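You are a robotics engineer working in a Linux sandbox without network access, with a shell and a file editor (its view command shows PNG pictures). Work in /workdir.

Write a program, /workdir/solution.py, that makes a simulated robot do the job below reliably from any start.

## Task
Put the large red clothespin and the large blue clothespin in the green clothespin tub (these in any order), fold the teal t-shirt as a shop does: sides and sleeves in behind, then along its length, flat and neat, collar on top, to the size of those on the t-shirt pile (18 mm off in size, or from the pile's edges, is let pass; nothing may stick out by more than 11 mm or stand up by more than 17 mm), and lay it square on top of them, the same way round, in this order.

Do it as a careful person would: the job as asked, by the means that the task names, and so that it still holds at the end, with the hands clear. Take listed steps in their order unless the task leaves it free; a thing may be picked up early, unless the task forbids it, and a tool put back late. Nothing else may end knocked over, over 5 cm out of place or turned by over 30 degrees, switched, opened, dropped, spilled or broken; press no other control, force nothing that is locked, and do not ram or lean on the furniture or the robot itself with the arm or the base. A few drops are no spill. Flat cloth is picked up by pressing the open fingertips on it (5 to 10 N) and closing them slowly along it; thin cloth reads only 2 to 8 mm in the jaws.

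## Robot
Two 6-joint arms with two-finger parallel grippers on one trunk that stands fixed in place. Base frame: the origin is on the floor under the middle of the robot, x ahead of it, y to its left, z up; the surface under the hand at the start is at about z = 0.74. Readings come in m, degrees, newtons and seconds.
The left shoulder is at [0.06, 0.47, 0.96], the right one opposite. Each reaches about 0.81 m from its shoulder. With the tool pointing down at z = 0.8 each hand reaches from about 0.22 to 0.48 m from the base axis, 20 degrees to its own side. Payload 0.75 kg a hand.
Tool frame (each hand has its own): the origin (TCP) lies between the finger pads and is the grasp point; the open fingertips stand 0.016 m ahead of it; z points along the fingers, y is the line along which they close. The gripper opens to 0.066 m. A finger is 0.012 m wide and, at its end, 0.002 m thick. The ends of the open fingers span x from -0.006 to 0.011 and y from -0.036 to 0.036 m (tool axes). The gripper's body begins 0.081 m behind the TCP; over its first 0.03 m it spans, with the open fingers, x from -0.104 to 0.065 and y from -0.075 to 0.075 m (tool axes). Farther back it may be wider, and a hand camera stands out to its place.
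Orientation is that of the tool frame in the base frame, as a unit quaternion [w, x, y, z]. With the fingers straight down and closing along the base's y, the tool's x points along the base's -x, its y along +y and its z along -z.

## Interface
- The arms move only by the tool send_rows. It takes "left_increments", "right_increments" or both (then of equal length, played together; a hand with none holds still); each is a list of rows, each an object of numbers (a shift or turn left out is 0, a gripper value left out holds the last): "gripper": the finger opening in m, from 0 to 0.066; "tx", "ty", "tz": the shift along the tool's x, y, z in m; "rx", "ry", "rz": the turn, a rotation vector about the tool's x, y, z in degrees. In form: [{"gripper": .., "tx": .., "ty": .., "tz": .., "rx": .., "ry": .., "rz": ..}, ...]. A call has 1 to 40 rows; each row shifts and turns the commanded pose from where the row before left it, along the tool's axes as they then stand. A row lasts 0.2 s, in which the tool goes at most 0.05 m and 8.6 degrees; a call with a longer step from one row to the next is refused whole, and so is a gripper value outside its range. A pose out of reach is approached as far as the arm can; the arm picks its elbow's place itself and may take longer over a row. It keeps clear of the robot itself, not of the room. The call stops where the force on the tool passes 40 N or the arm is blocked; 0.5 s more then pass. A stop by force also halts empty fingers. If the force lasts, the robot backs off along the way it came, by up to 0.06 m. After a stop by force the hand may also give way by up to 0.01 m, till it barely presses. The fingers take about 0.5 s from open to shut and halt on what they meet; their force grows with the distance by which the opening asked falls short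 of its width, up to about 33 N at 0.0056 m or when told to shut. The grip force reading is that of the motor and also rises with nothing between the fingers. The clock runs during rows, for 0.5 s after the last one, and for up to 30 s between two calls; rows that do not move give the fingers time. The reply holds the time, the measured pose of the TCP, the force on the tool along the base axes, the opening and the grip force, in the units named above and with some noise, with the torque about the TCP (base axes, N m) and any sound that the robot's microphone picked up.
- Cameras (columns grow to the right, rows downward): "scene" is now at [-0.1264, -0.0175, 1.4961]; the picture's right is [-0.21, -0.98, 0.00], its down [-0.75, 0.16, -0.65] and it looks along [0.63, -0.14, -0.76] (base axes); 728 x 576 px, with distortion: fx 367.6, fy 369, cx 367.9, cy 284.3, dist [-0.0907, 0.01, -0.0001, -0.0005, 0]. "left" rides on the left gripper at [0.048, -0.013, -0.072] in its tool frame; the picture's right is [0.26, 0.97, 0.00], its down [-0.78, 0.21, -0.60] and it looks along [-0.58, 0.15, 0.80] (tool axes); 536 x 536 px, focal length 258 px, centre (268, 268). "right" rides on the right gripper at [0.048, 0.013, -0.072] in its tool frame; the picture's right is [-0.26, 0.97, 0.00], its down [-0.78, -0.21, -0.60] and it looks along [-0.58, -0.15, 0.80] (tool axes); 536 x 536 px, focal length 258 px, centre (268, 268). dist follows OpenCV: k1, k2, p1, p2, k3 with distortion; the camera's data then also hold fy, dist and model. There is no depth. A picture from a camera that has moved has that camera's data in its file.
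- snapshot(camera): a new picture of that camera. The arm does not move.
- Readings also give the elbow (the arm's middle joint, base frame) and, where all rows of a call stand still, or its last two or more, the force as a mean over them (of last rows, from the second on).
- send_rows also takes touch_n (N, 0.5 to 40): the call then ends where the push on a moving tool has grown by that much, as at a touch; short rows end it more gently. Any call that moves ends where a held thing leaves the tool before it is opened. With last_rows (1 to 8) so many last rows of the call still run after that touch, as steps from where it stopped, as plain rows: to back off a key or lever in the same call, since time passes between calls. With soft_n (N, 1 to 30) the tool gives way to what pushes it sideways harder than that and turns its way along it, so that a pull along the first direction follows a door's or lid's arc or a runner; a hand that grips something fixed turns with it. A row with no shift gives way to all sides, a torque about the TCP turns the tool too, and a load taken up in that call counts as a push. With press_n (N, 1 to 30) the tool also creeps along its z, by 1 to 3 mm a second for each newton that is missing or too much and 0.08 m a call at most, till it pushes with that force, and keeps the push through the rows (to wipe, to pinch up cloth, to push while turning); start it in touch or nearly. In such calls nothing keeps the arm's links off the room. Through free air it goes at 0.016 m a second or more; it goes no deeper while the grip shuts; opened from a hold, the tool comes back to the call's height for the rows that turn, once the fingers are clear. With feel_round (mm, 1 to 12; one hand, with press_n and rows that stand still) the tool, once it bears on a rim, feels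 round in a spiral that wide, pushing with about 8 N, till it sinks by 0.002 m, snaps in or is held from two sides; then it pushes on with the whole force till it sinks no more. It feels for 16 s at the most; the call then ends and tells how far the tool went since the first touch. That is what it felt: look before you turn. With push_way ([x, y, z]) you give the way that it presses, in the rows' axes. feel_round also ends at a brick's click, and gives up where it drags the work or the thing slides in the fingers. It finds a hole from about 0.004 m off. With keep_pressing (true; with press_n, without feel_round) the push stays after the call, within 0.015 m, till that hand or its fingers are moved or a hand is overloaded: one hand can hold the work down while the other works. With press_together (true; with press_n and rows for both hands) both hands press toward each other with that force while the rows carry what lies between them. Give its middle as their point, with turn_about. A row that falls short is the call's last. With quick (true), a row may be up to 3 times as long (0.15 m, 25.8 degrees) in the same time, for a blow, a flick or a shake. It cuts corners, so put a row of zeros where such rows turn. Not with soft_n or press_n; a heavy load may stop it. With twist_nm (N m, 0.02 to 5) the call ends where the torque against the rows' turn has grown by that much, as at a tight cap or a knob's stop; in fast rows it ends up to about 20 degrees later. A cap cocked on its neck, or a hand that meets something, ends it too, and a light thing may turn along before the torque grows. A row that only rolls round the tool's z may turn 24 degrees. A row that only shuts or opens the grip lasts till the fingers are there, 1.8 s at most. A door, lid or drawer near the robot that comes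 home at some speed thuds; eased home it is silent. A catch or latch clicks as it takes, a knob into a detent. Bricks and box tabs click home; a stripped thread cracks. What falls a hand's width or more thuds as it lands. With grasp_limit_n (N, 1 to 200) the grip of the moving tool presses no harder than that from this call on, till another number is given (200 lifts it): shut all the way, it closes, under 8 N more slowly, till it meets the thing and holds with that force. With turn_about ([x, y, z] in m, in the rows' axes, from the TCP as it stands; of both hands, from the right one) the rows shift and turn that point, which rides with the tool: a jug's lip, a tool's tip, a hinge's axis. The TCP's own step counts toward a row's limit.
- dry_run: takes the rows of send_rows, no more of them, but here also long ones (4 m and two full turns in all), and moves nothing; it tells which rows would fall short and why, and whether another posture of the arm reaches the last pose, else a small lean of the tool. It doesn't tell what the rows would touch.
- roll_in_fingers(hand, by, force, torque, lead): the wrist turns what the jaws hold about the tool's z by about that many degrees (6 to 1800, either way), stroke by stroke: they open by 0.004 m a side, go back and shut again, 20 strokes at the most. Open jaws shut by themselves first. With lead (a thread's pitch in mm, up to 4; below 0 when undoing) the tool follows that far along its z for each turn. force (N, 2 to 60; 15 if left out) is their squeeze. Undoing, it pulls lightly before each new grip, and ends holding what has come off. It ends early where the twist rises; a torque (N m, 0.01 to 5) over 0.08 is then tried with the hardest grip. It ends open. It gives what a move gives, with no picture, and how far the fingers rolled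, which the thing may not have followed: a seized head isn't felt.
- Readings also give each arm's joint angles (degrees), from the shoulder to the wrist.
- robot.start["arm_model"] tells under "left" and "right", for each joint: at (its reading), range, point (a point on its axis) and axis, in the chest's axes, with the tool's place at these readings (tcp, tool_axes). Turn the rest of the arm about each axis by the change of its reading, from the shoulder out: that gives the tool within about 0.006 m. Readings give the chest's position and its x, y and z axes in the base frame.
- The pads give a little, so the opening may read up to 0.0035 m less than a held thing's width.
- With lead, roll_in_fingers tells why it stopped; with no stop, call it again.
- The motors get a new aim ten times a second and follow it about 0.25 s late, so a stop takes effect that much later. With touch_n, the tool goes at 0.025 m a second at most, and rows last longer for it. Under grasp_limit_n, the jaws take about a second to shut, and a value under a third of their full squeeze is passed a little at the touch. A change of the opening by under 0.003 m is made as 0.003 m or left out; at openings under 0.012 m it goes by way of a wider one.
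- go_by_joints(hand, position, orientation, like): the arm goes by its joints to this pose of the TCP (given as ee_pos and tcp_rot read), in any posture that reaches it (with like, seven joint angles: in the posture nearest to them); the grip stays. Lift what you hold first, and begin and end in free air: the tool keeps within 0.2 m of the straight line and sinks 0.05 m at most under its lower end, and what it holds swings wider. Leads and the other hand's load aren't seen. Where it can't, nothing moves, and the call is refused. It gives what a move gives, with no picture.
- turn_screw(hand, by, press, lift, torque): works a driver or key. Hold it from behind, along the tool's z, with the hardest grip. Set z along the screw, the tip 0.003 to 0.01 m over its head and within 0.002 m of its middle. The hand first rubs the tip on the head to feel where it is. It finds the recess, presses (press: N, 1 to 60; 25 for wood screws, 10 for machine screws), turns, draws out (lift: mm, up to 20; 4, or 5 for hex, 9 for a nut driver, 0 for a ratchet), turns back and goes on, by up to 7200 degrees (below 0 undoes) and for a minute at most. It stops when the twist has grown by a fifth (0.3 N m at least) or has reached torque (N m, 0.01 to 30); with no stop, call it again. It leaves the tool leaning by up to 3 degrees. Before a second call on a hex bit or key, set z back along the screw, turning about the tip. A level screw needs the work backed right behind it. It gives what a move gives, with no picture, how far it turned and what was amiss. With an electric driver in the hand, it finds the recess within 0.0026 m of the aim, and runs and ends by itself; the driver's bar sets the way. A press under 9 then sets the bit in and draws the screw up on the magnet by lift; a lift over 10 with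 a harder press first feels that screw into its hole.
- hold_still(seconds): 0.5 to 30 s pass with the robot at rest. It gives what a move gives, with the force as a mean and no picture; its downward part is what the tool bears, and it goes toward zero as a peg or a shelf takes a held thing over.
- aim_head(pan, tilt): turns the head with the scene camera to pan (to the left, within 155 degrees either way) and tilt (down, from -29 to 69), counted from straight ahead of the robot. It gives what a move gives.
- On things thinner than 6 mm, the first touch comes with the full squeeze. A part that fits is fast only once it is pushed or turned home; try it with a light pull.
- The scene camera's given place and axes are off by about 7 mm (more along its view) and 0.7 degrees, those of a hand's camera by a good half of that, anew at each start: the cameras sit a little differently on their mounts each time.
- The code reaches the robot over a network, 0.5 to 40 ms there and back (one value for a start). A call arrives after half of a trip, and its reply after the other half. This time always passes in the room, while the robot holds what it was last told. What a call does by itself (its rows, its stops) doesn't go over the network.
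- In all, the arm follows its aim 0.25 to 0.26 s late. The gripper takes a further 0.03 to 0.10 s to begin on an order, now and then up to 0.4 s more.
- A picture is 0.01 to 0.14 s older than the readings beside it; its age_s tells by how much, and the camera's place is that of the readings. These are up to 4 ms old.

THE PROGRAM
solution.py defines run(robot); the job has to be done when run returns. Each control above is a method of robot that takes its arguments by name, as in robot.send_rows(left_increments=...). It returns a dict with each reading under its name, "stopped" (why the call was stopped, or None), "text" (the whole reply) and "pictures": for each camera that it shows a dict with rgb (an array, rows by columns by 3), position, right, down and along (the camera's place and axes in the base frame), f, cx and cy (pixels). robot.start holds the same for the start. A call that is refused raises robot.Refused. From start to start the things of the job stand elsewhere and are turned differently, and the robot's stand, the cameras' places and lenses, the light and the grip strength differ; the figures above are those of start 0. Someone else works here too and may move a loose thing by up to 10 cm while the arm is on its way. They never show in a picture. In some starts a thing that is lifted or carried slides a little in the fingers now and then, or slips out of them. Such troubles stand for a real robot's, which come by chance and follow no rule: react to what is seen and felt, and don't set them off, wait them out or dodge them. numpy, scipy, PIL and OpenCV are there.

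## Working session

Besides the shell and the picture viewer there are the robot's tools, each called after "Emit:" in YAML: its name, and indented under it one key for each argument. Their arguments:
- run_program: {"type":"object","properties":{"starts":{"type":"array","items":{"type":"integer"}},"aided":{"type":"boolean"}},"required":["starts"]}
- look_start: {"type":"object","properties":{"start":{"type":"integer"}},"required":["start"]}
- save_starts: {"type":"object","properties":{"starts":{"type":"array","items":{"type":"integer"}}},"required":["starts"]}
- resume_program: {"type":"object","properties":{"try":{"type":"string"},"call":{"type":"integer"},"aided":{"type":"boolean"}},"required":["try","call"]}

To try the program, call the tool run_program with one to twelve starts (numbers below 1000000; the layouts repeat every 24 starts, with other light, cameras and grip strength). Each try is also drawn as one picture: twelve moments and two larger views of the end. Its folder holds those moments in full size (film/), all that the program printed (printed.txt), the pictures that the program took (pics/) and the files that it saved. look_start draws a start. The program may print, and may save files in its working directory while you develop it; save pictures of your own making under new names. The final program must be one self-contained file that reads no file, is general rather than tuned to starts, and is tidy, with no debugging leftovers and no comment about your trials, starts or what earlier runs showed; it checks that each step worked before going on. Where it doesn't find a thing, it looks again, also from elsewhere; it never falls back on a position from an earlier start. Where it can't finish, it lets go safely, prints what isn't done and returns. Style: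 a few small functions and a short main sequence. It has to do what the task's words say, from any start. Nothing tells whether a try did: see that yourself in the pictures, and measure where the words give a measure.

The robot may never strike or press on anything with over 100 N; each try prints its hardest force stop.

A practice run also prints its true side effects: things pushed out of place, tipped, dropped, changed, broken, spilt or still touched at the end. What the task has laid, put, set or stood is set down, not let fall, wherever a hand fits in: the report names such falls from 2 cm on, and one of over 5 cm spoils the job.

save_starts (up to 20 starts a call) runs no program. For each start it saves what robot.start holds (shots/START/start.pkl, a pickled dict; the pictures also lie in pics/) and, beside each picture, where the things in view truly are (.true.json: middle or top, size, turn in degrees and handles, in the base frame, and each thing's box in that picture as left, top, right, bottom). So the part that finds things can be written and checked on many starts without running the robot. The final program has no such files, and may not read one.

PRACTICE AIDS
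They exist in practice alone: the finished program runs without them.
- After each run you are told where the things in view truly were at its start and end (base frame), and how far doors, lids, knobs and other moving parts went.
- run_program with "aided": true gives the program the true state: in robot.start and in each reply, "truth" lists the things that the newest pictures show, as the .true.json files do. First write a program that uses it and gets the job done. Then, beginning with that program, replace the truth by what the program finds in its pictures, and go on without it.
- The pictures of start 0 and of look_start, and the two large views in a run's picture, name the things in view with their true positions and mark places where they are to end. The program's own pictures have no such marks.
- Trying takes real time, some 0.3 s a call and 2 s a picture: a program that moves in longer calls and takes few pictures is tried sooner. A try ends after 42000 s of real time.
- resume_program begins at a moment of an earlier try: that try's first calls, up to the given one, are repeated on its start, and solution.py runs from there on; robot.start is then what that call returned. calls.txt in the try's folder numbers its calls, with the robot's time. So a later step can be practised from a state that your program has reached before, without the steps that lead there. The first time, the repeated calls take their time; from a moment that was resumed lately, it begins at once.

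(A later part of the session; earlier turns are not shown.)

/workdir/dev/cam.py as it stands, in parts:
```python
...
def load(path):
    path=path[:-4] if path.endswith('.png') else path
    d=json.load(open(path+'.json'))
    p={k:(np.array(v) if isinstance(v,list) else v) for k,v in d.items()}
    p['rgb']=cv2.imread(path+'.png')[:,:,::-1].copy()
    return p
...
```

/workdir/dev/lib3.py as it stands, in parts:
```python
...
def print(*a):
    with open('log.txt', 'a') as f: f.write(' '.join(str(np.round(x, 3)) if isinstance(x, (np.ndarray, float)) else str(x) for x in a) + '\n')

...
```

View /tmp/m.png

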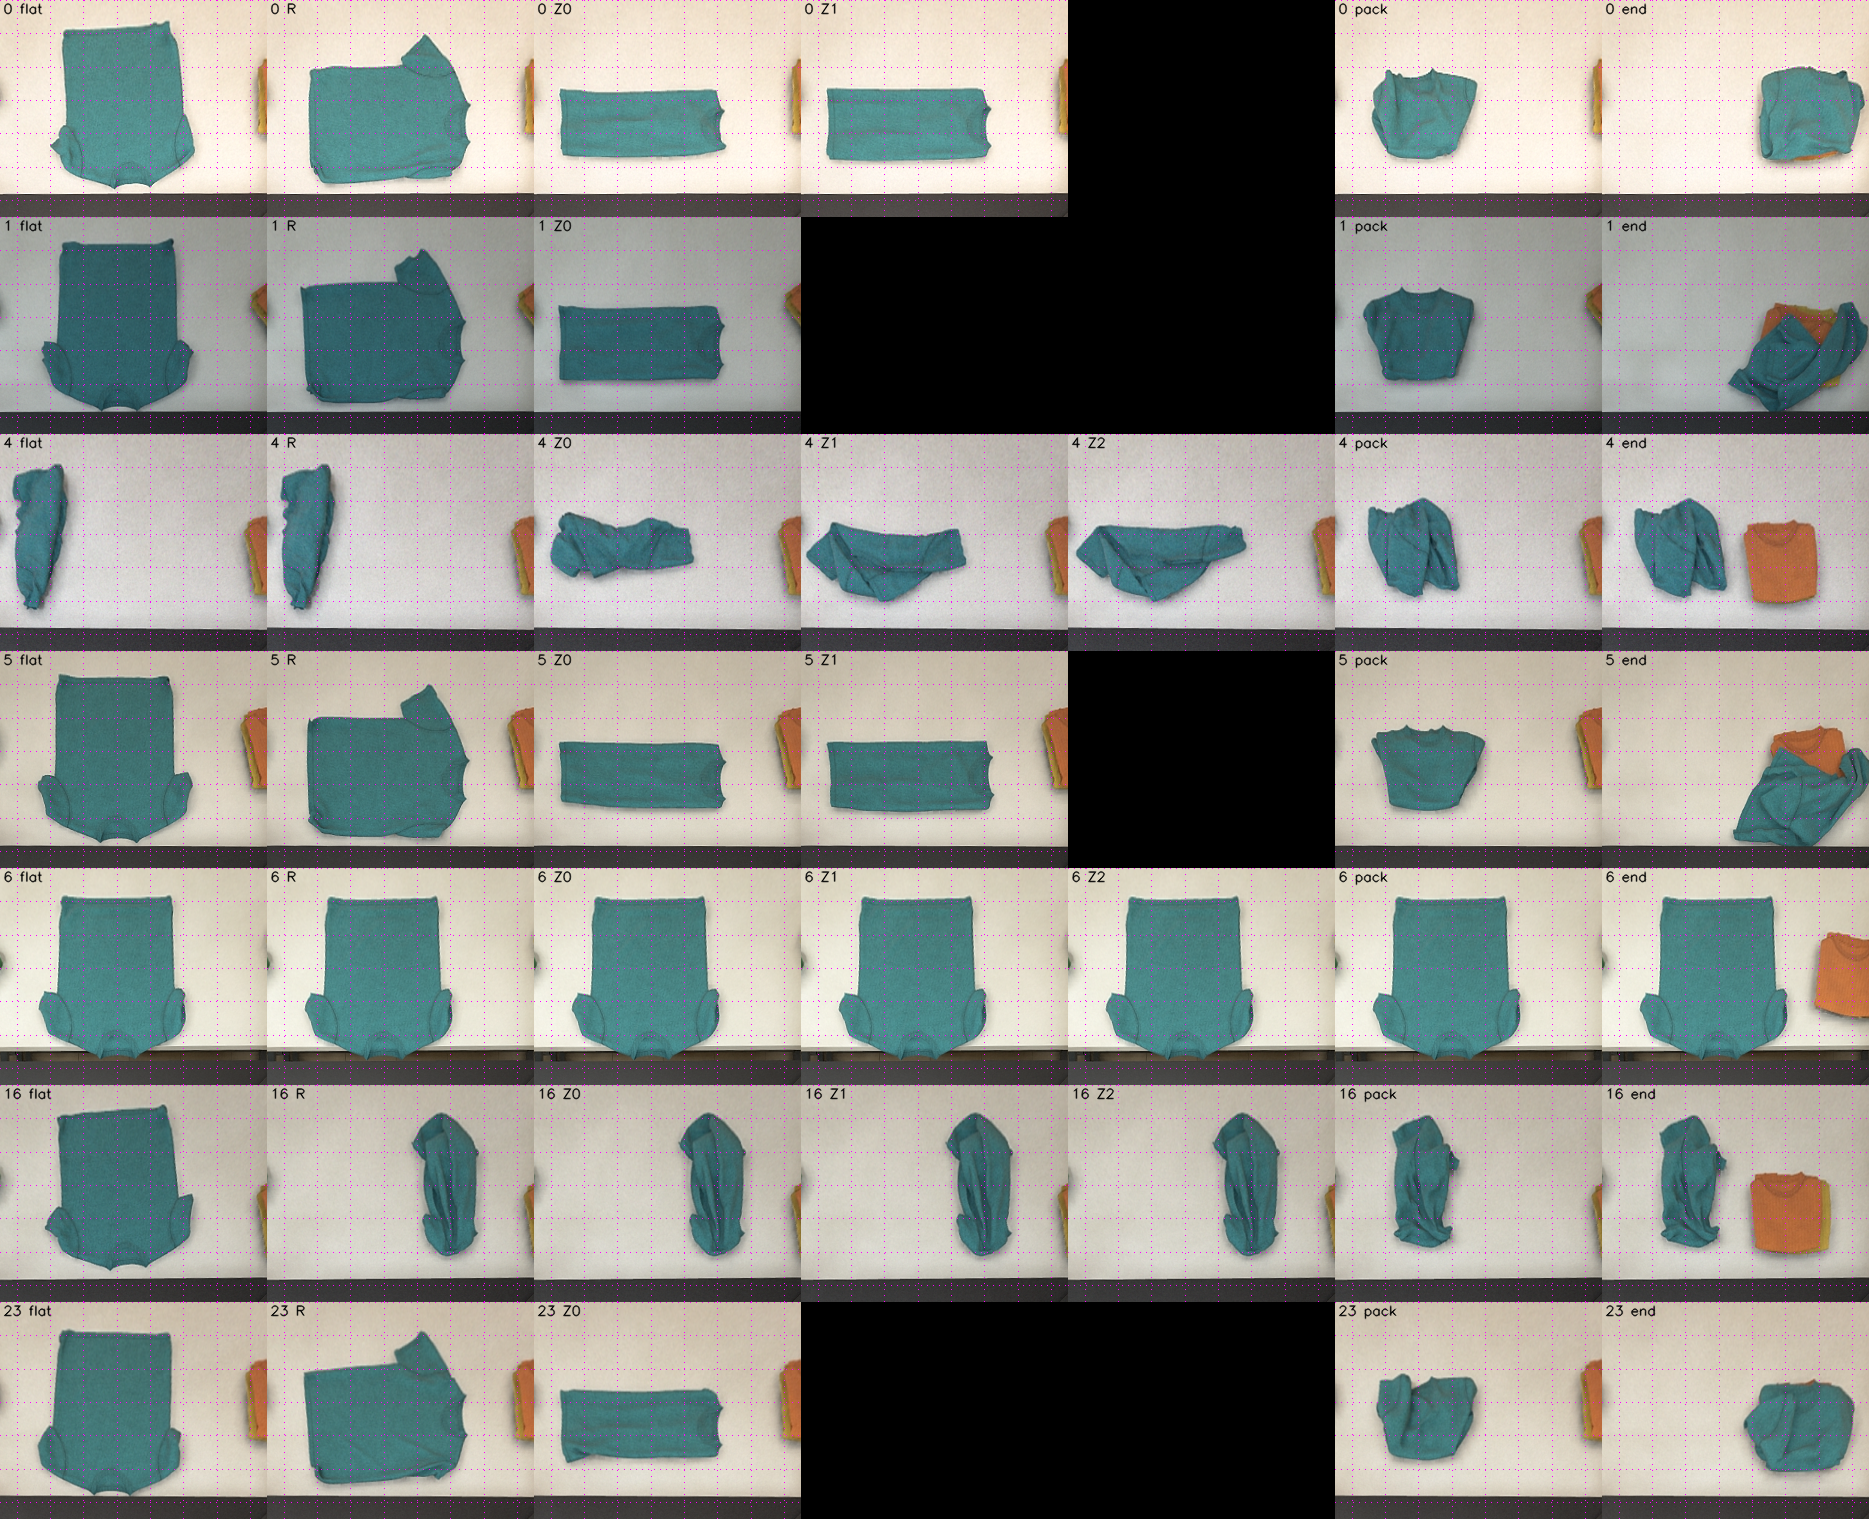

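```bash
cd /workdir; python3 dev/view.py 015 0,1,5,23 @Ml,@Mr,@Mup,@Mhang,@Mhangr,@pack 0.2 0.8 -0.33 0.33 0.002; cp /tmp/m.png /tmp/m1.png; python3 dev/view.py 015 3,7,10,15,17 flat,R,B,A,Hapex,H,pack 0.15 0.8 -0.45 0.35 0.003; for s in 0 1 5 23; do grep -E "snap scene (Z[012]|pack) " runs/015_start$s/log.txt | cut -c1-330; done
```

```text
#52 snap scene Z0 own=[[0.48, 0.265, 0.742], [0.391, 0.251, 0.742], [0.492, -0.095, 0.741], [0.375, -0.115, 0.749]] neck=[0.41, -0.208, 0.742] open=0.5 top=0.763 
#66 snap scene Z1 own=[[0.478, 0.269, 0.742], [0.353, 0.259, 0.741], [0.471, -0.089, 0.741], [0.378, -0.114, 0.75]] neck=[0.415, -0.205, 0.742] open=0.54 top=0.76 
#81 snap scene pack own=[[0.497, 0.199, 0.741], [0.496, 0.025, 0.741], [0.541, 0.013, 0.743], [0.532, 0.151, 0.749]] neck=[0.571, 0.11, 0.742] open=0.36 top=0.789 [[0.339, -0.007, 0.756], [0.546, -0.077, 0.746], [0.523, 0.233, 0.747], [0.342, 0.195, 0.752]]
#52 snap scene Z0 own=[[0.478, 0.27, 0.742], [0.37, 0.257, 0.741], [0.463, -0.086, 0.741], [0.375, -0.112, 0.746]] neck=[0.413, -0.206, 0.742] open=0.55 top=0.767 
#67 snap scene pack own=[[0.486, 0.195, 0.745], [0.514, 0.025, 0.75], [0.515, 0.02, 0.755], [0.505, 0.191, 0.741]] neck=[0.571, 0.09, 0.742] open=0.39 top=0.779 [[0.313, 0.197, 0.762], [0.321, -0.011, 0.757], [0.539, -0.061, 0.754], [0.52, 0.241, 0.763]]
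#52 snap scene Z0 own=[[0.469, 0.264, 0.749], [0.402, 0.253, 0.741], [0.502, -0.095, 0.741], [0.383, -0.104, 0.745]] neck=[0.414, -0.207, 0.742] open=0.49 top=0.764 
#66 snap scene Z1 own=[[0.465, 0.264, 0.742], [0.374, 0.246, 0.741], [0.48, -0.104, 0.741], [0.374, -0.119, 0.746]] neck=[0.427, -0.211, 0.742] open=0.52 top=0.761 
#81 snap scene pack own=[[0.527, 0.23, 0.755], [0.52, -0.031, 0.742], [0.534, -0.006, 0.741], [0.51, 0.096, 0.75]] neck=[0.56, 0.079, 0.742] open=0.35 top=0.779 [[0.334, 0.179, 0.755], [0.335, -0.014, 0.751], [0.523, -0.098, 0.746], [0.537, 0.223, 0.757]]
#52 snap scene Z0 own=[[0.493, 0.268, 0.742], [0.382, 0.256, 0.742], [0.5, -0.112, 0.741], [0.393, -0.112, 0.747]] neck=[0.428, -0.206, 0.742] open=0.52 top=0.767 
#67 snap scene pack own=[[0.5, 0.209, 0.748], [0.5, -0.008, 0.742], [0.552, -0.003, 0.741], [0.517, 0.169, 0.741]] neck=[0.549, 0.109, 0.742] open=0.33 top=0.797 [[0.337, -0.009, 0.75], [0.553, -0.066, 0.758], [0.536, 0.208, 0.778], [0.343, 0.181, 0.751]]
```

View /tmp/m1.png

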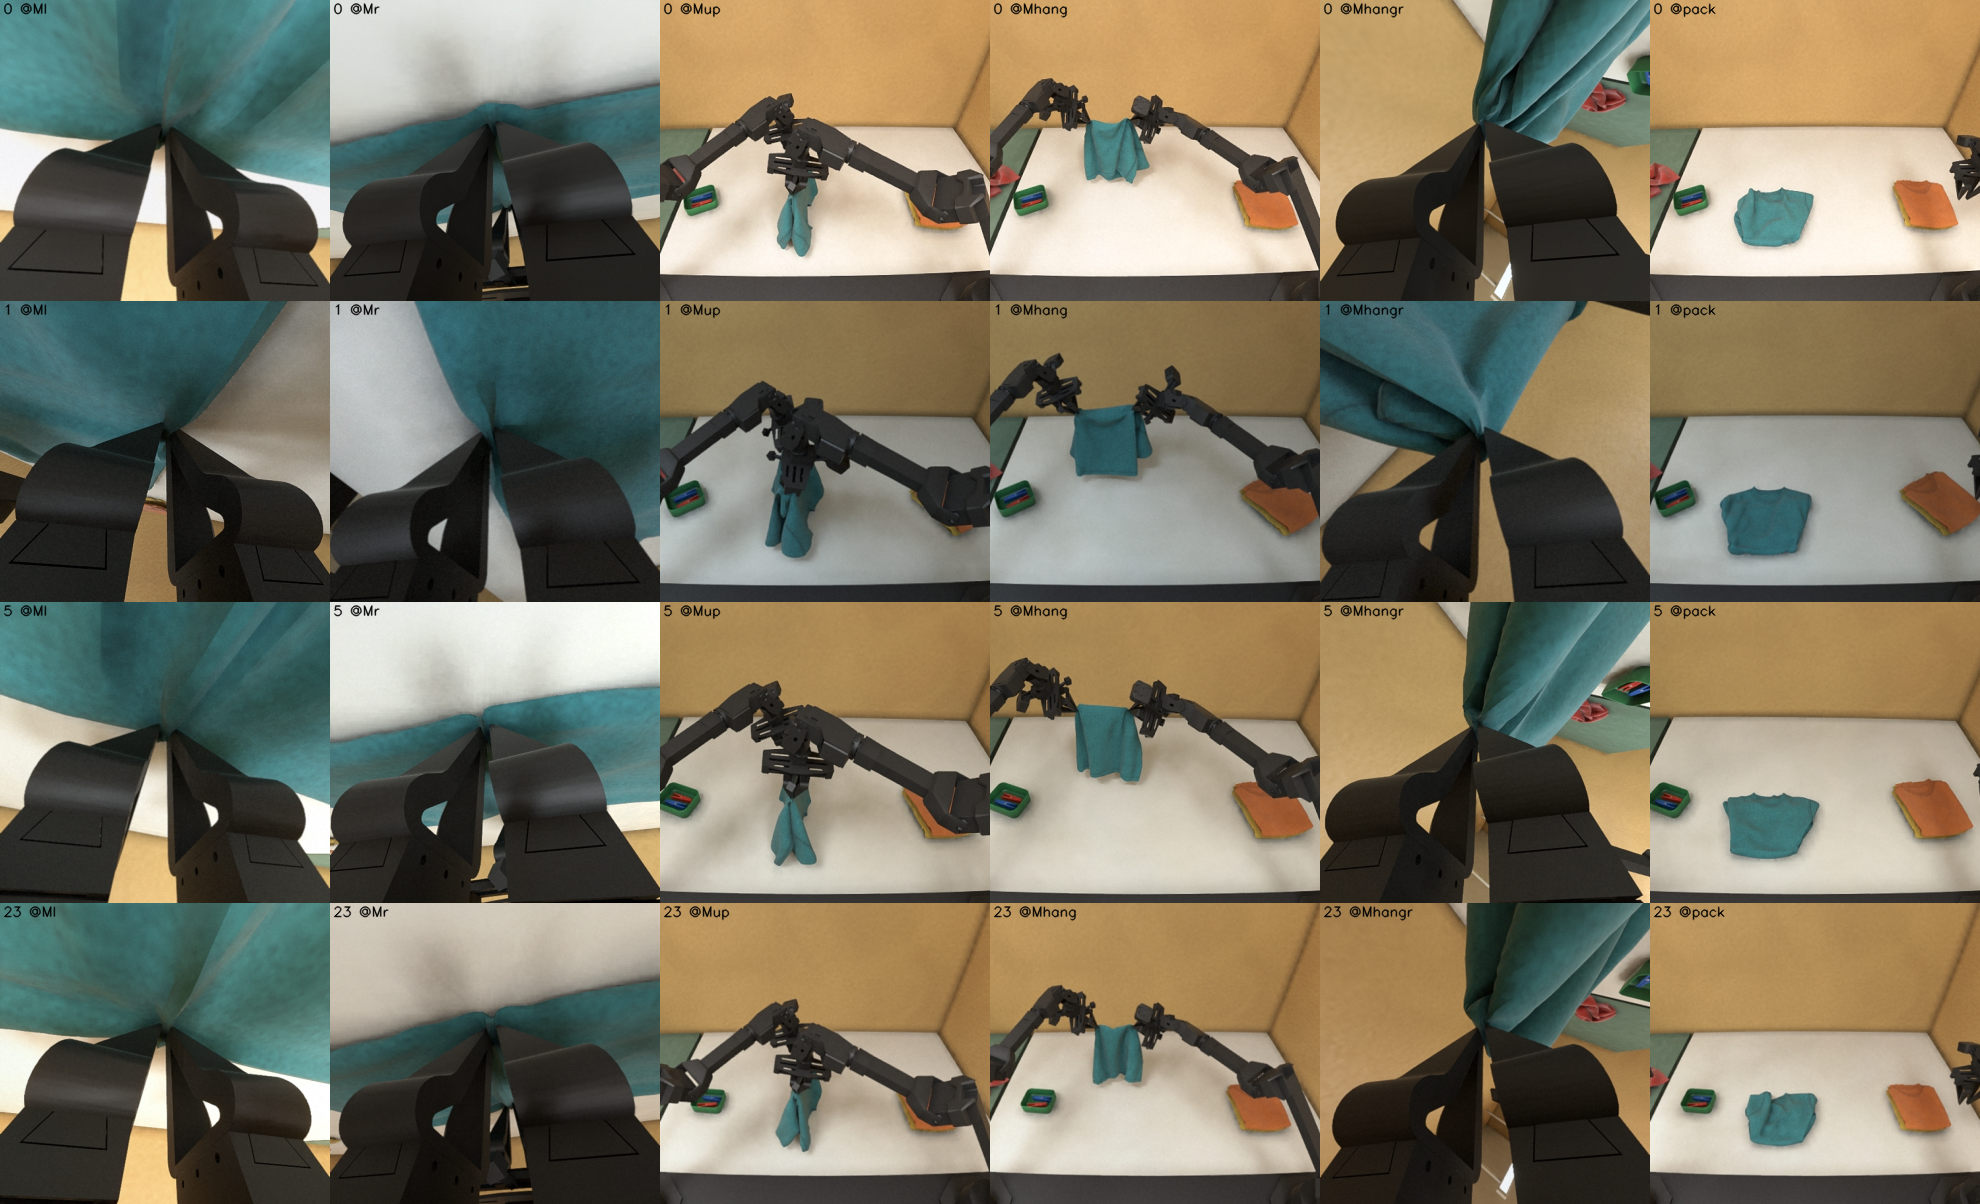

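View /tmp/m.png

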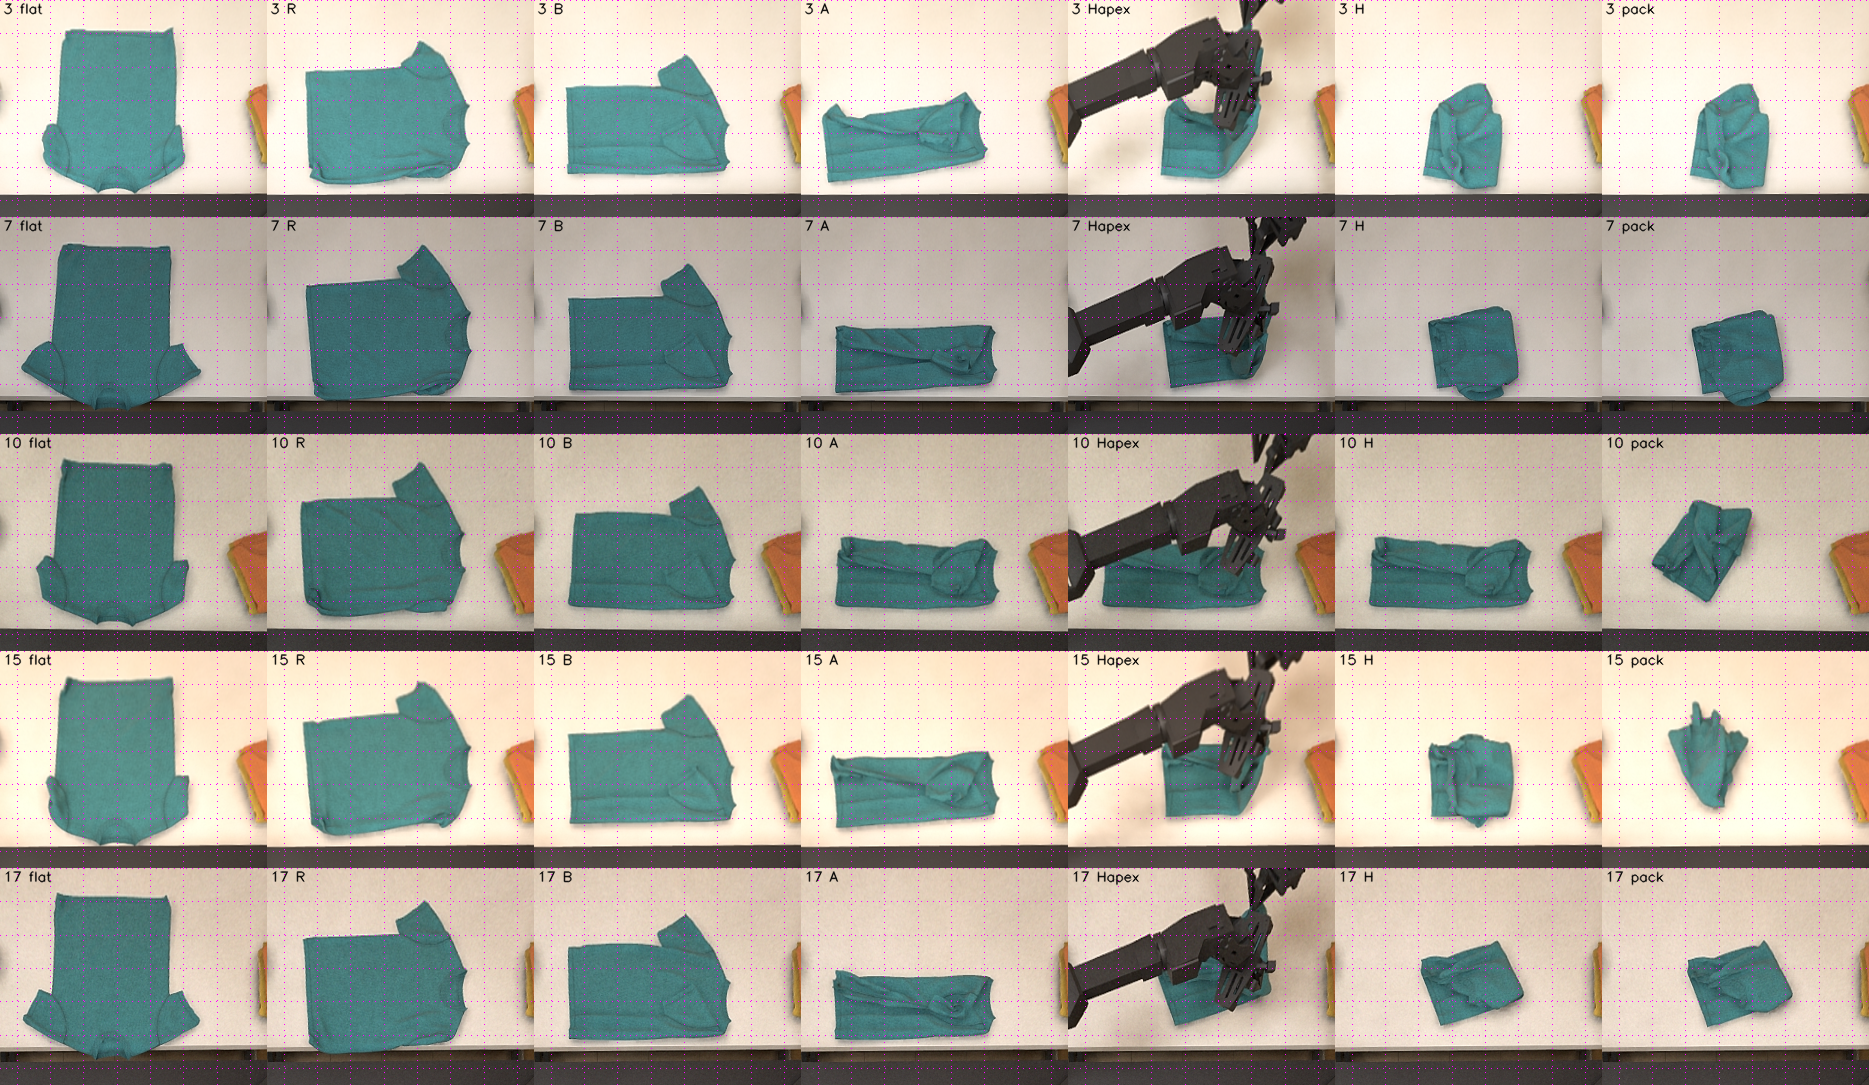

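```bash
cd /workdir; ls -ld --time-style=full-iso runs/* | awk '{print $7, $9}' | grep -v -E "01[0-5]_" | head -60; which gcc cc g++ clang tcc; sed -n 45,60p runs/015_start1/calls.txt | cut -c1-160; grep -E "^#(10|30|52|67|120) " runs/015_start1/log.txt | cut -c1-100
```

```text
01:29:26.458990286 runs/002_start1
01:34:58.015000538 runs/004_start0
02:39:35.591120428 runs/005_start0
02:44:36.323129726 runs/006_start0
02:51:43.943142948 runs/007_start0
03:02:26.455162813 runs/008_start0
03:10:28.611177721 runs/009_start0
45 100.9 s send_rows
46 100.9 s snapshot
47 104.7 s send_rows
48 104.8 s snapshot
49 107.9 s send_rows
50 109.4 s send_rows
51 112.7 s send_rows
52 112.7 s snapshot
53 116.3 s send_rows
54 116.3 s snapshot
55 116.4 s snapshot
56 118.9 s send_rows
57 118.9 s snapshot
58 118.9 s snapshot
59 121.9 s send_rows
60 121.9 s snapshot
#10 t=28.5 r=21 l [0.333 0.498 0.997] [-1  0 -1] err=[ 3 -3 -3] F=[6.6, 0.9, 2.2] w=0.035
#30 snap scene flat own=[[0.697, -0.167, 0.761], [0.696, 0.158, 0.743], [0.367, 0.183, 0.741], [0.36
#52 snap scene Z0 own=[[0.478, 0.27, 0.742], [0.37, 0.257, 0.741], [0.463, -0.086, 0.741], [0.375, -
#67 snap scene pack own=[[0.486, 0.195, 0.745], [0.514, 0.025, 0.75], [0.515, 0.02, 0.755], [0.505, 
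#120 snap scene end own=[[0.324, -0.046, 0.753], [0.433, -0.169, 0.798], [0.451, -0.41, 0.741], [0.3which: no gcc in (/usr/local/sbin:/usr/local/bin:/usr/sbin:/usr/bin:/sbin:/bin)
which: no cc in (/usr/local/sbin:/usr/local/bin:/usr/sbin:/usr/bin:/sbin:/bin)
which: no g++ in (/usr/local/sbin:/usr/local/bin:/usr/sbin:/usr/bin:/sbin:/bin)
which: no clang in (/usr/local/sbin:/usr/local/bin:/usr/sbin:/usr/bin:/sbin:/bin)
which: no tcc in (/usr/local/sbin:/usr/local/bin:/usr/sbin:/usr/bin:/sbin:/bin)
```

```bash
cd /workdir; for s in 4 6 16; do echo == $s; grep -v "^   !!" runs/015_start$s/log.txt | sed -n '14,75p' | cut -c1-215 | grep -E "snap|pinched|half|^d |frame|offset"; done; python3 dev/view.py 015 4,6,16 @hang,@stretch,lay1,flat,R 0.15 0.8 -0.45 0.35 0.0025
```

```text
== 4
#11 snap scene heap own=[[0.484, -0.146, 0.743], [0.422, -0.149, 0.741], [0.45, 0.035, 0.741], [0.532, -0.168, 0.745]] neck=[0.538, -0.137, 0.742] open=0.22 top=0.819 
pinched None [0.0046]
#15 snap scene hang own=[[0.414, 0.038, 0.93], [0.502, -0.008, 1.126], [0.423, 0.011, 1.365], [0.41, -0.04, 0.949]] neck=[0.497, 0.018, 1.176] open=0.1 top=1.401 
#16 snap right hangb
#19 snap scene hang own=[[0.418, 0.052, 0.933], [0.501, -0.001, 1.126], [0.422, 0.011, 1.365], [0.407, -0.023, 0.949]] neck=[0.496, 0.023, 1.177] open=0.1 top=1.402 
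#20 snap right hangb
#23 snap scene hang own=[[0.418, 0.052, 0.933], [0.501, -0.004, 1.126], [0.422, 0.011, 1.365], [0.405, -0.026, 0.949]] neck=[0.496, 0.02, 1.177] open=0.1 top=1.402 
#24 snap right hangb
d 0.505
#28 snap scene stretch own=[[0.657, 0.261, 0.742], [0.755, 0.27, 0.901], [0.682, 0.244, 1.147], [0.661, 0.194, 0.741]] neck=[0.74, 0.287, 0.95] open=0.1 top=1.187 
#32 snap scene lay1 own=[[0.621, 0.26, 0.742], [0.569, 0.258, 0.763], [0.284, 0.261, 0.741], [0.604, 0.19, 0.741]] neck=[0.544, 0.268, 0.761] open=0.27 top=0.792 
pinched None [0.025, 0.0261]
#41 snap scene None own=[[0.621, 0.26, 0.742], [0.569, 0.257, 0.761], [0.284, 0.261, 0.741], [0.604, 0.19, 0.741]] neck=[0.544, 0.268, 0.76] open=0.27 top=0.792 
pinched None [0.025, 0.0242]
== 6
#11 snap scene heap own=[[0.551, -0.24, 0.743], [0.489, -0.244, 0.741], [0.513, -0.059, 0.741], [0.599, -0.261, 0.745]] neck=[0.605, -0.229, 0.742] open=0.22 top=0.819 
pinched None [0.0038]
#15 snap scene hang own=[[0.367, 0.068, 0.911], [0.525, 0.0, 1.1], [0.437, 0.018, 1.353], [0.434, -0.044, 0.915]] neck=[0.523, 0.004, 1.144] open=0.1 top=1.386 
#16 snap right hangb
d 0.453
#19 snap scene stretch own=[[0.697, -0.138, 0.839], [0.727, 0.187, 0.874], [0.688, 0.218, 1.14], [0.686, -0.219, 1.153]] neck=[0.74, 0.002, 1.031] open=0.18 top=1.188 
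#23 snap scene lay1 own=[[0.604, -0.13, 0.746], [0.556, 0.211, 0.749], [0.308, 0.26, 0.741], [0.304, -0.229, 0.747]] neck=[0.44, 0.011, 0.75] open=0.64 top=0.772 
pinched None [0.003, 0.0046]
half 0.161
#30 snap scene flat own=[[0.71, -0.169, 0.742], [0.7, 0.165, 0.751], [0.361, 0.191, 0.741], [0.387, -0.208, 0.741]] neck=[0.246, -0.004, 0.723] open=0.94 top=0.77 
frame [ 0.71   0.003 -0.   ] 179.831 0.169 0.48
#32 snap left None
offset 10 0 0.876
#33 snap right None
offset -7 3 0.96
pinched None [0.0228, 0.0133]
#38 snap scene R own=[[0.707, -0.166, 0.742], [0.703, 0.167, 0.745], [0.359, 0.193, 0.741], [0.386, -0.208, 0.741]] neck=[0.247, -0.003, 0.719] open=0.93 top=0.77 
#41 snap left Z00prel
offset -5 -10 0.875
#42 snap right Z00prer
offset 5 0 0.875
== 16
#11 snap scene heap own=[[0.531, -0.161, 0.743], [0.47, -0.171, 0.741], [0.474, 0.015, 0.741], [0.582, -0.176, 0.745]] neck=[0.584, -0.144, 0.742] open=0.22 top=0.819 
pinched None [0.0043]
#15 snap scene hang own=[[0.411, 0.059, 0.912], [0.48, -0.006, 1.093], [0.436, 0.026, 1.368], [0.454, -0.035, 0.929]] neck=[0.487, 0.059, 1.16] open=0.1 top=1.396 
#16 snap right hangb
d 0.444
#19 snap scene stretch own=[[0.719, -0.087, 0.8], [0.694, 0.232, 0.869], [0.691, 0.224, 1.149], [0.692, -0.218, 1.142]] neck=[0.721, 0.005, 1.051] open=0.16 top=1.183 
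#23 snap scene lay1 own=[[0.613, -0.074, 0.742], [0.555, 0.248, 0.752], [0.302, 0.245, 0.749], [0.318, -0.238, 0.755]] neck=[0.431, 0.012, 0.746] open=0.66 top=0.777 
pinched None [0.0049, 0.0041]
half 0.153
#30 snap scene flat own=[[0.717, -0.16, 0.749], [0.704, 0.173, 0.751], [0.377, 0.176, 0.741], [0.395, -0.169, 0.741]] neck=[0.261, -0.034, 0.742] open=0.92 top=0.769 
frame [0.723 0.012 0.   ] 184.963 0.17 0.473
#32 snap left None
offset 6 -14 0.926
#33 snap right None
offset -2 1 0.945
pinched None [0.0133, 0.0049]
#39 snap scene R own=[[0.634, -0.093, 0.745], [0.606, -0.235, 0.754], [0.349, -0.176, 0.745], [0.605, -0.263, 0.743]] neck=[0.382, -0.22, 0.742] open=0.34 top=0.79 
#42 snap left Z00prel
offset -18 -25 0.917
#43 snap right Z00prer
```

View /tmp/m.png

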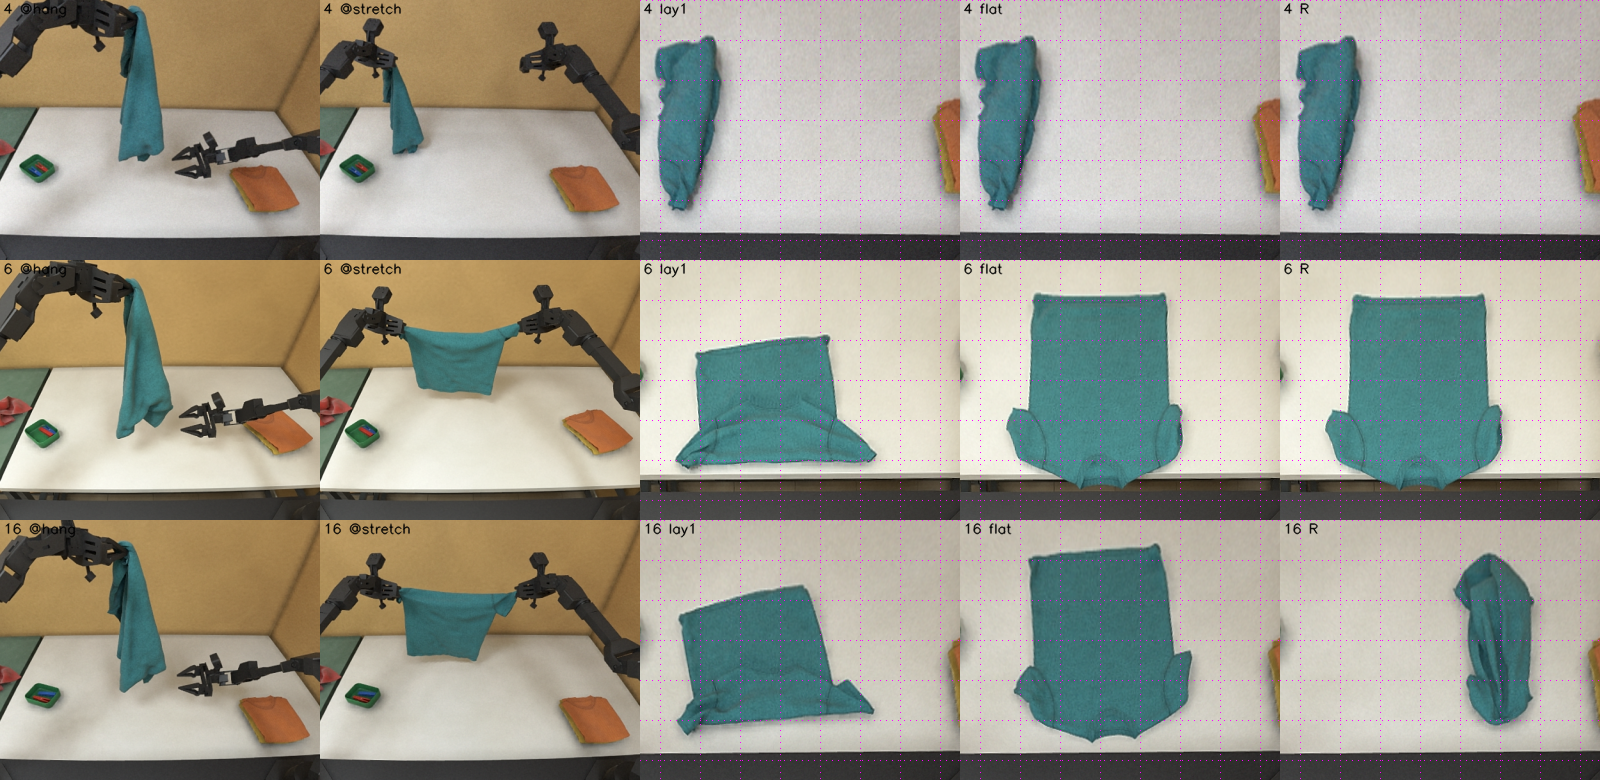

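```bash
cd /workdir/runs; for r in 004 005 006 007 008 009; do d=${r}_start0; echo "== $d: $(wc -l < $d/calls.txt) calls; $(head -1 $d/calls.txt | cut -c1-100); last: $(tail -1 $d/calls.txt)"; ls -l --time-style=full-iso $d | awk '{print $7, $9}' | grep -E "solution|calls|log|printed" | tr '\n' ' '; echo; (cat $d/log.txt $d/printed.txt 2>/dev/null | grep -E "r=[0-9]+" | sed -n '1p;$p' | cut -c1-80); done; ls -l --time-style=full-iso 015_start23 015_start16 | grep -E "solution|calls|log|tag_(start|Z0|end).npz" | awk '{print $7,$9}'; grep -E "^#(11|30|51|66|88|89) t" 015_start23/log.txt | cut -c1-40;  grep -E "^#(250|251|252|253|254|255|256|257) t" 015_start16/log.txt | cut -c1-40
```

```text
== 004_start0: 24 calls; 1 2.1 s send_rows; last: 24 21.0 s snapshot
00:00:00.000000000 calls.txt 01:34:53.259000391 printed.txt 01:34:03.735300596 solution.py 
== 005_start0: 97 calls; 1 2.1 s send_rows; last: 97 87.1 s dry_run
00:00:00.000000000 calls.txt 02:39:30.129634324 printed.txt 02:38:14.862307772 solution.py 
== 006_start0: 14 calls; 1 2.0 s send_rows; last: 14 21.6 s snapshot
00:00:00.000000000 calls.txt 02:44:09.963128911 printed.txt 02:41:12.484114113 solution.py 
#1 t=2.0 r=1 l pos=[0.299 0.4   1.048] err=[-1  0 -2] F=[5.6, -1.9, 3.6] w=0.066
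#12 t=21.6 r=175 l pos=[0.349 0.248 1.003] err=[-1 -2  3] F=[-0.2, -0.4, 3.5] w=
== 007_start0: 20 calls; 1 1.2 s aim_head; last: 20 38.9 s send_rows
00:00:00.000000000 calls.txt 02:49:32.711138890 printed.txt 02:47:23.396169549 solution.py 
#2 t=3.3 r=2 r pos=[ 0.3   -0.448  1.048] err=[ 0  2 -2] F=[5.7, 0.6, 4.3] w=0.0
#20 t=38.9 r=129 r pos=[ 0.522 -0.043  0.76 ] err=[ 8  4 15] F=[-2.9, -5.4, 8.9]
== 008_start0: 26 calls; 1 1.2 s aim_head; last: 26 48.7 s snapshot
00:00:00.000000000 calls.txt 02:59:31.407157401 printed.txt 02:55:13.034915962 solution.py 
#21 t=42.4 r=43 r pos=[0.424 0.04  1.297] err=[ 4 -1 -3] F=[-9.3, -11.2, -9.4] w
#25 t=48.7 r=150 l pos=[0.328 0.054 0.95 ] err=[-2  4  0] F=[-5.1, 8.4, -3.1] w=
== 009_start0: 31 calls; 1 1.2 s aim_head; last: 31 54.7 s snapshot
00:00:00.000000000 calls.txt 03:08:14.775173583 printed.txt 03:03:30.244969027 solution.py 
#21 t=43.1 r=50 l pos=[0.304 0.17  0.926] err=[ 4 20  6] F=[-3.3, 3.5, 3.5] w=0.
#30 t=54.7 r=177 r pos=[ 0.625 -0.213  1.26 ] err=[-15  18  20] F=[0.6, 1.5, 4.6
00:00:00.000000000 calls.txt
09:58:34.467934796 log.txt
09:37:43.475600787 solution.py
09:50:07.979919136 tag_Z0.npz
09:58:32.811934745 tag_end.npz
09:37:48.575896275 tag_start.npz
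00:00:00.000000000 calls.txt
10:00:39.899938674 log.txt
09:37:42.718947209 solution.py
09:51:50.643922310 tag_Z0.npz
10:00:38.247938623 tag_end.npz
09:37:48.887896284 tag_start.npz
#51 t=111.9 r=844 l [0.332 0.499 0.998] 
#51 t=111.9 r=844 r [ 0.329 -0.495  0.99
#66 t=135.1 r=1101 l [0.329 0.497 0.993]
#66 t=135.1 r=1101 r [ 0.324 -0.498  0.9
#88 t=175.0 r=1372 l [0.33  0.5   0.998]
#88 t=175.0 r=1372 r [ 0.325 -0.495  0.9
#251 t=359.9 r=1242 l [ 0.521 -0.151  0.
#251 t=359.9 r=1242 r [ 0.535 -0.246  0.
#252 t=360.6 r=1243 l [ 0.522 -0.151  0.
#252 t=360.6 r=1243 r [ 0.546 -0.246  0.
#254 t=362.1 r=1245 l [ 0.523 -0.116  0.
#254 t=362.1 r=1245 r [ 0.547 -0.277  0.
#255 t=366.1 r=1247 l [0.326 0.498 0.992
#255 t=366.1 r=1247 r [ 0.336 -0.495  0.
#257 t=368.1 r=1249 r [ 0.296 -0.198  0.
```

```bash
cd /workdir; python3 - <<'E'
import json,glob
for n in range(24):
    T={}
    for f in glob.glob(f'shots/{n}/pics/*.true.json'):
        for t in json.load(open(f))['things']: T[t['name']]=t
    if n==0: print([ (k,list(v.keys())) for k,v in T.items() if 'fold' in k or 'pile' in k]); print([v for k,v in T.items() if 'fold' in k or 'pile' in k])
    print(n,[(k[7:10],v.get('centre',v.get('top')),v.get('yaw')) for k,v in T.items() if 'fold' in k or 'pile' in k])
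E
for s in 1 16; do grep -A6 "^push" runs/015_start$s/log.txt | cut -c1-200; done; COLS=8 python3 dev/view.py 015 0,1,5,6,7,16,17,23 p0,p1 0.2 0.75 -0.75 -0.05 0.003 0.78
```

```text
[]
[]
0 []
1 []
2 []
3 []
4 []
5 []
6 []
7 []
8 []
9 []
10 []
11 []
12 []
13 [('ora', [0.413, -0.352, 0.771], -119.0), ('yel', [0.423, -0.349, 0.75], -122.0)]
14 [('ora', [0.453, -0.384, 0.771], -64.0), ('yel', [0.46, -0.376, 0.75], -66.0)]
15 []
16 []
17 []
18 [('ora', [0.373, -0.708, 0.771], -117.0), ('yel', [0.383, -0.704, 0.75], -120.0)]
19 []
20 []
21 []
22 []
23 []
push 0.005 0.331 -0.556 -0.015
#70 t=146.9 r=1149 r [ 0.412 -0.396  0.765] [94 -2 16] err=[  13  -23 -124] F=[7.1, -1.9, -1.0] w=0.066
#71 t=148.8 r=1152 r [ 0.395 -0.371  0.881] [90 -1 16] err=[-5  2 -7] F=[-0.7, -0.7, -4.7] w=0.066
#72 t=151.7 r=1154 r [ 0.599 -0.599  1.11 ] [ 0 22 -4] err=[ -1   1 -10] F=[-14.1, 3.8, -8.5] w=0.066
#73 snap scene p1 own=[[0.486, 0.195, 0.745], [0.514, 0.025, 0.75], [0.515, 0.02, 0.755], [0.505, 0.191, 0.741]] neck=[0.571, 0.09, 0.742] open=0.39 top=0.779 
pile [ 0.418 -0.244  0.   ] 0.0 0.232 0.204
#74 t=154.4 r=1157 r [ 0.331 -0.5    0.995] [0 0 1] err=[ 1  0 -5] F=[6.3, -1.6, 1.1] w=0.066
push 0.056 0.342 -0.111 -0.02
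#192 t=300.9 r=1139 r [ 0.397 -0.31   0.777] [90  1 16] err=[   3   20 -112] F=[-5.2, -4.3, 6.5] w=0.0661
#193 t=302.2 r=1140 r [ 0.389 -0.329  0.885] [92 -1 15] err=[-6  2 -4] F=[-0.9, 0.6, -3.8] w=0.0661
#194 t=305.2 r=1142 r [ 0.602 -0.596  1.117] [ 2 23 -4] err=[ 2  4 -3] F=[-13.5, 3.3, -7.6] w=0.0661
#195 snap scene p1 own=[[0.668, 0.166, 0.745], [0.584, 0.066, 0.754], [0.375, 0.118, 0.741], [0.554, -0.001, 0.742]] neck=[0.403, 0.026, 0.742] open=0.33 top=0.796 
pile [ 0.396 -0.197  0.   ] 0.0 0.224 0.19
#196 t=307.8 r=1145 r [ 0.334 -0.503  1.001] [1 0 1] err=[ 4 -3  1] F=[5.4, -2.3, 2.0] w=0.0661
```

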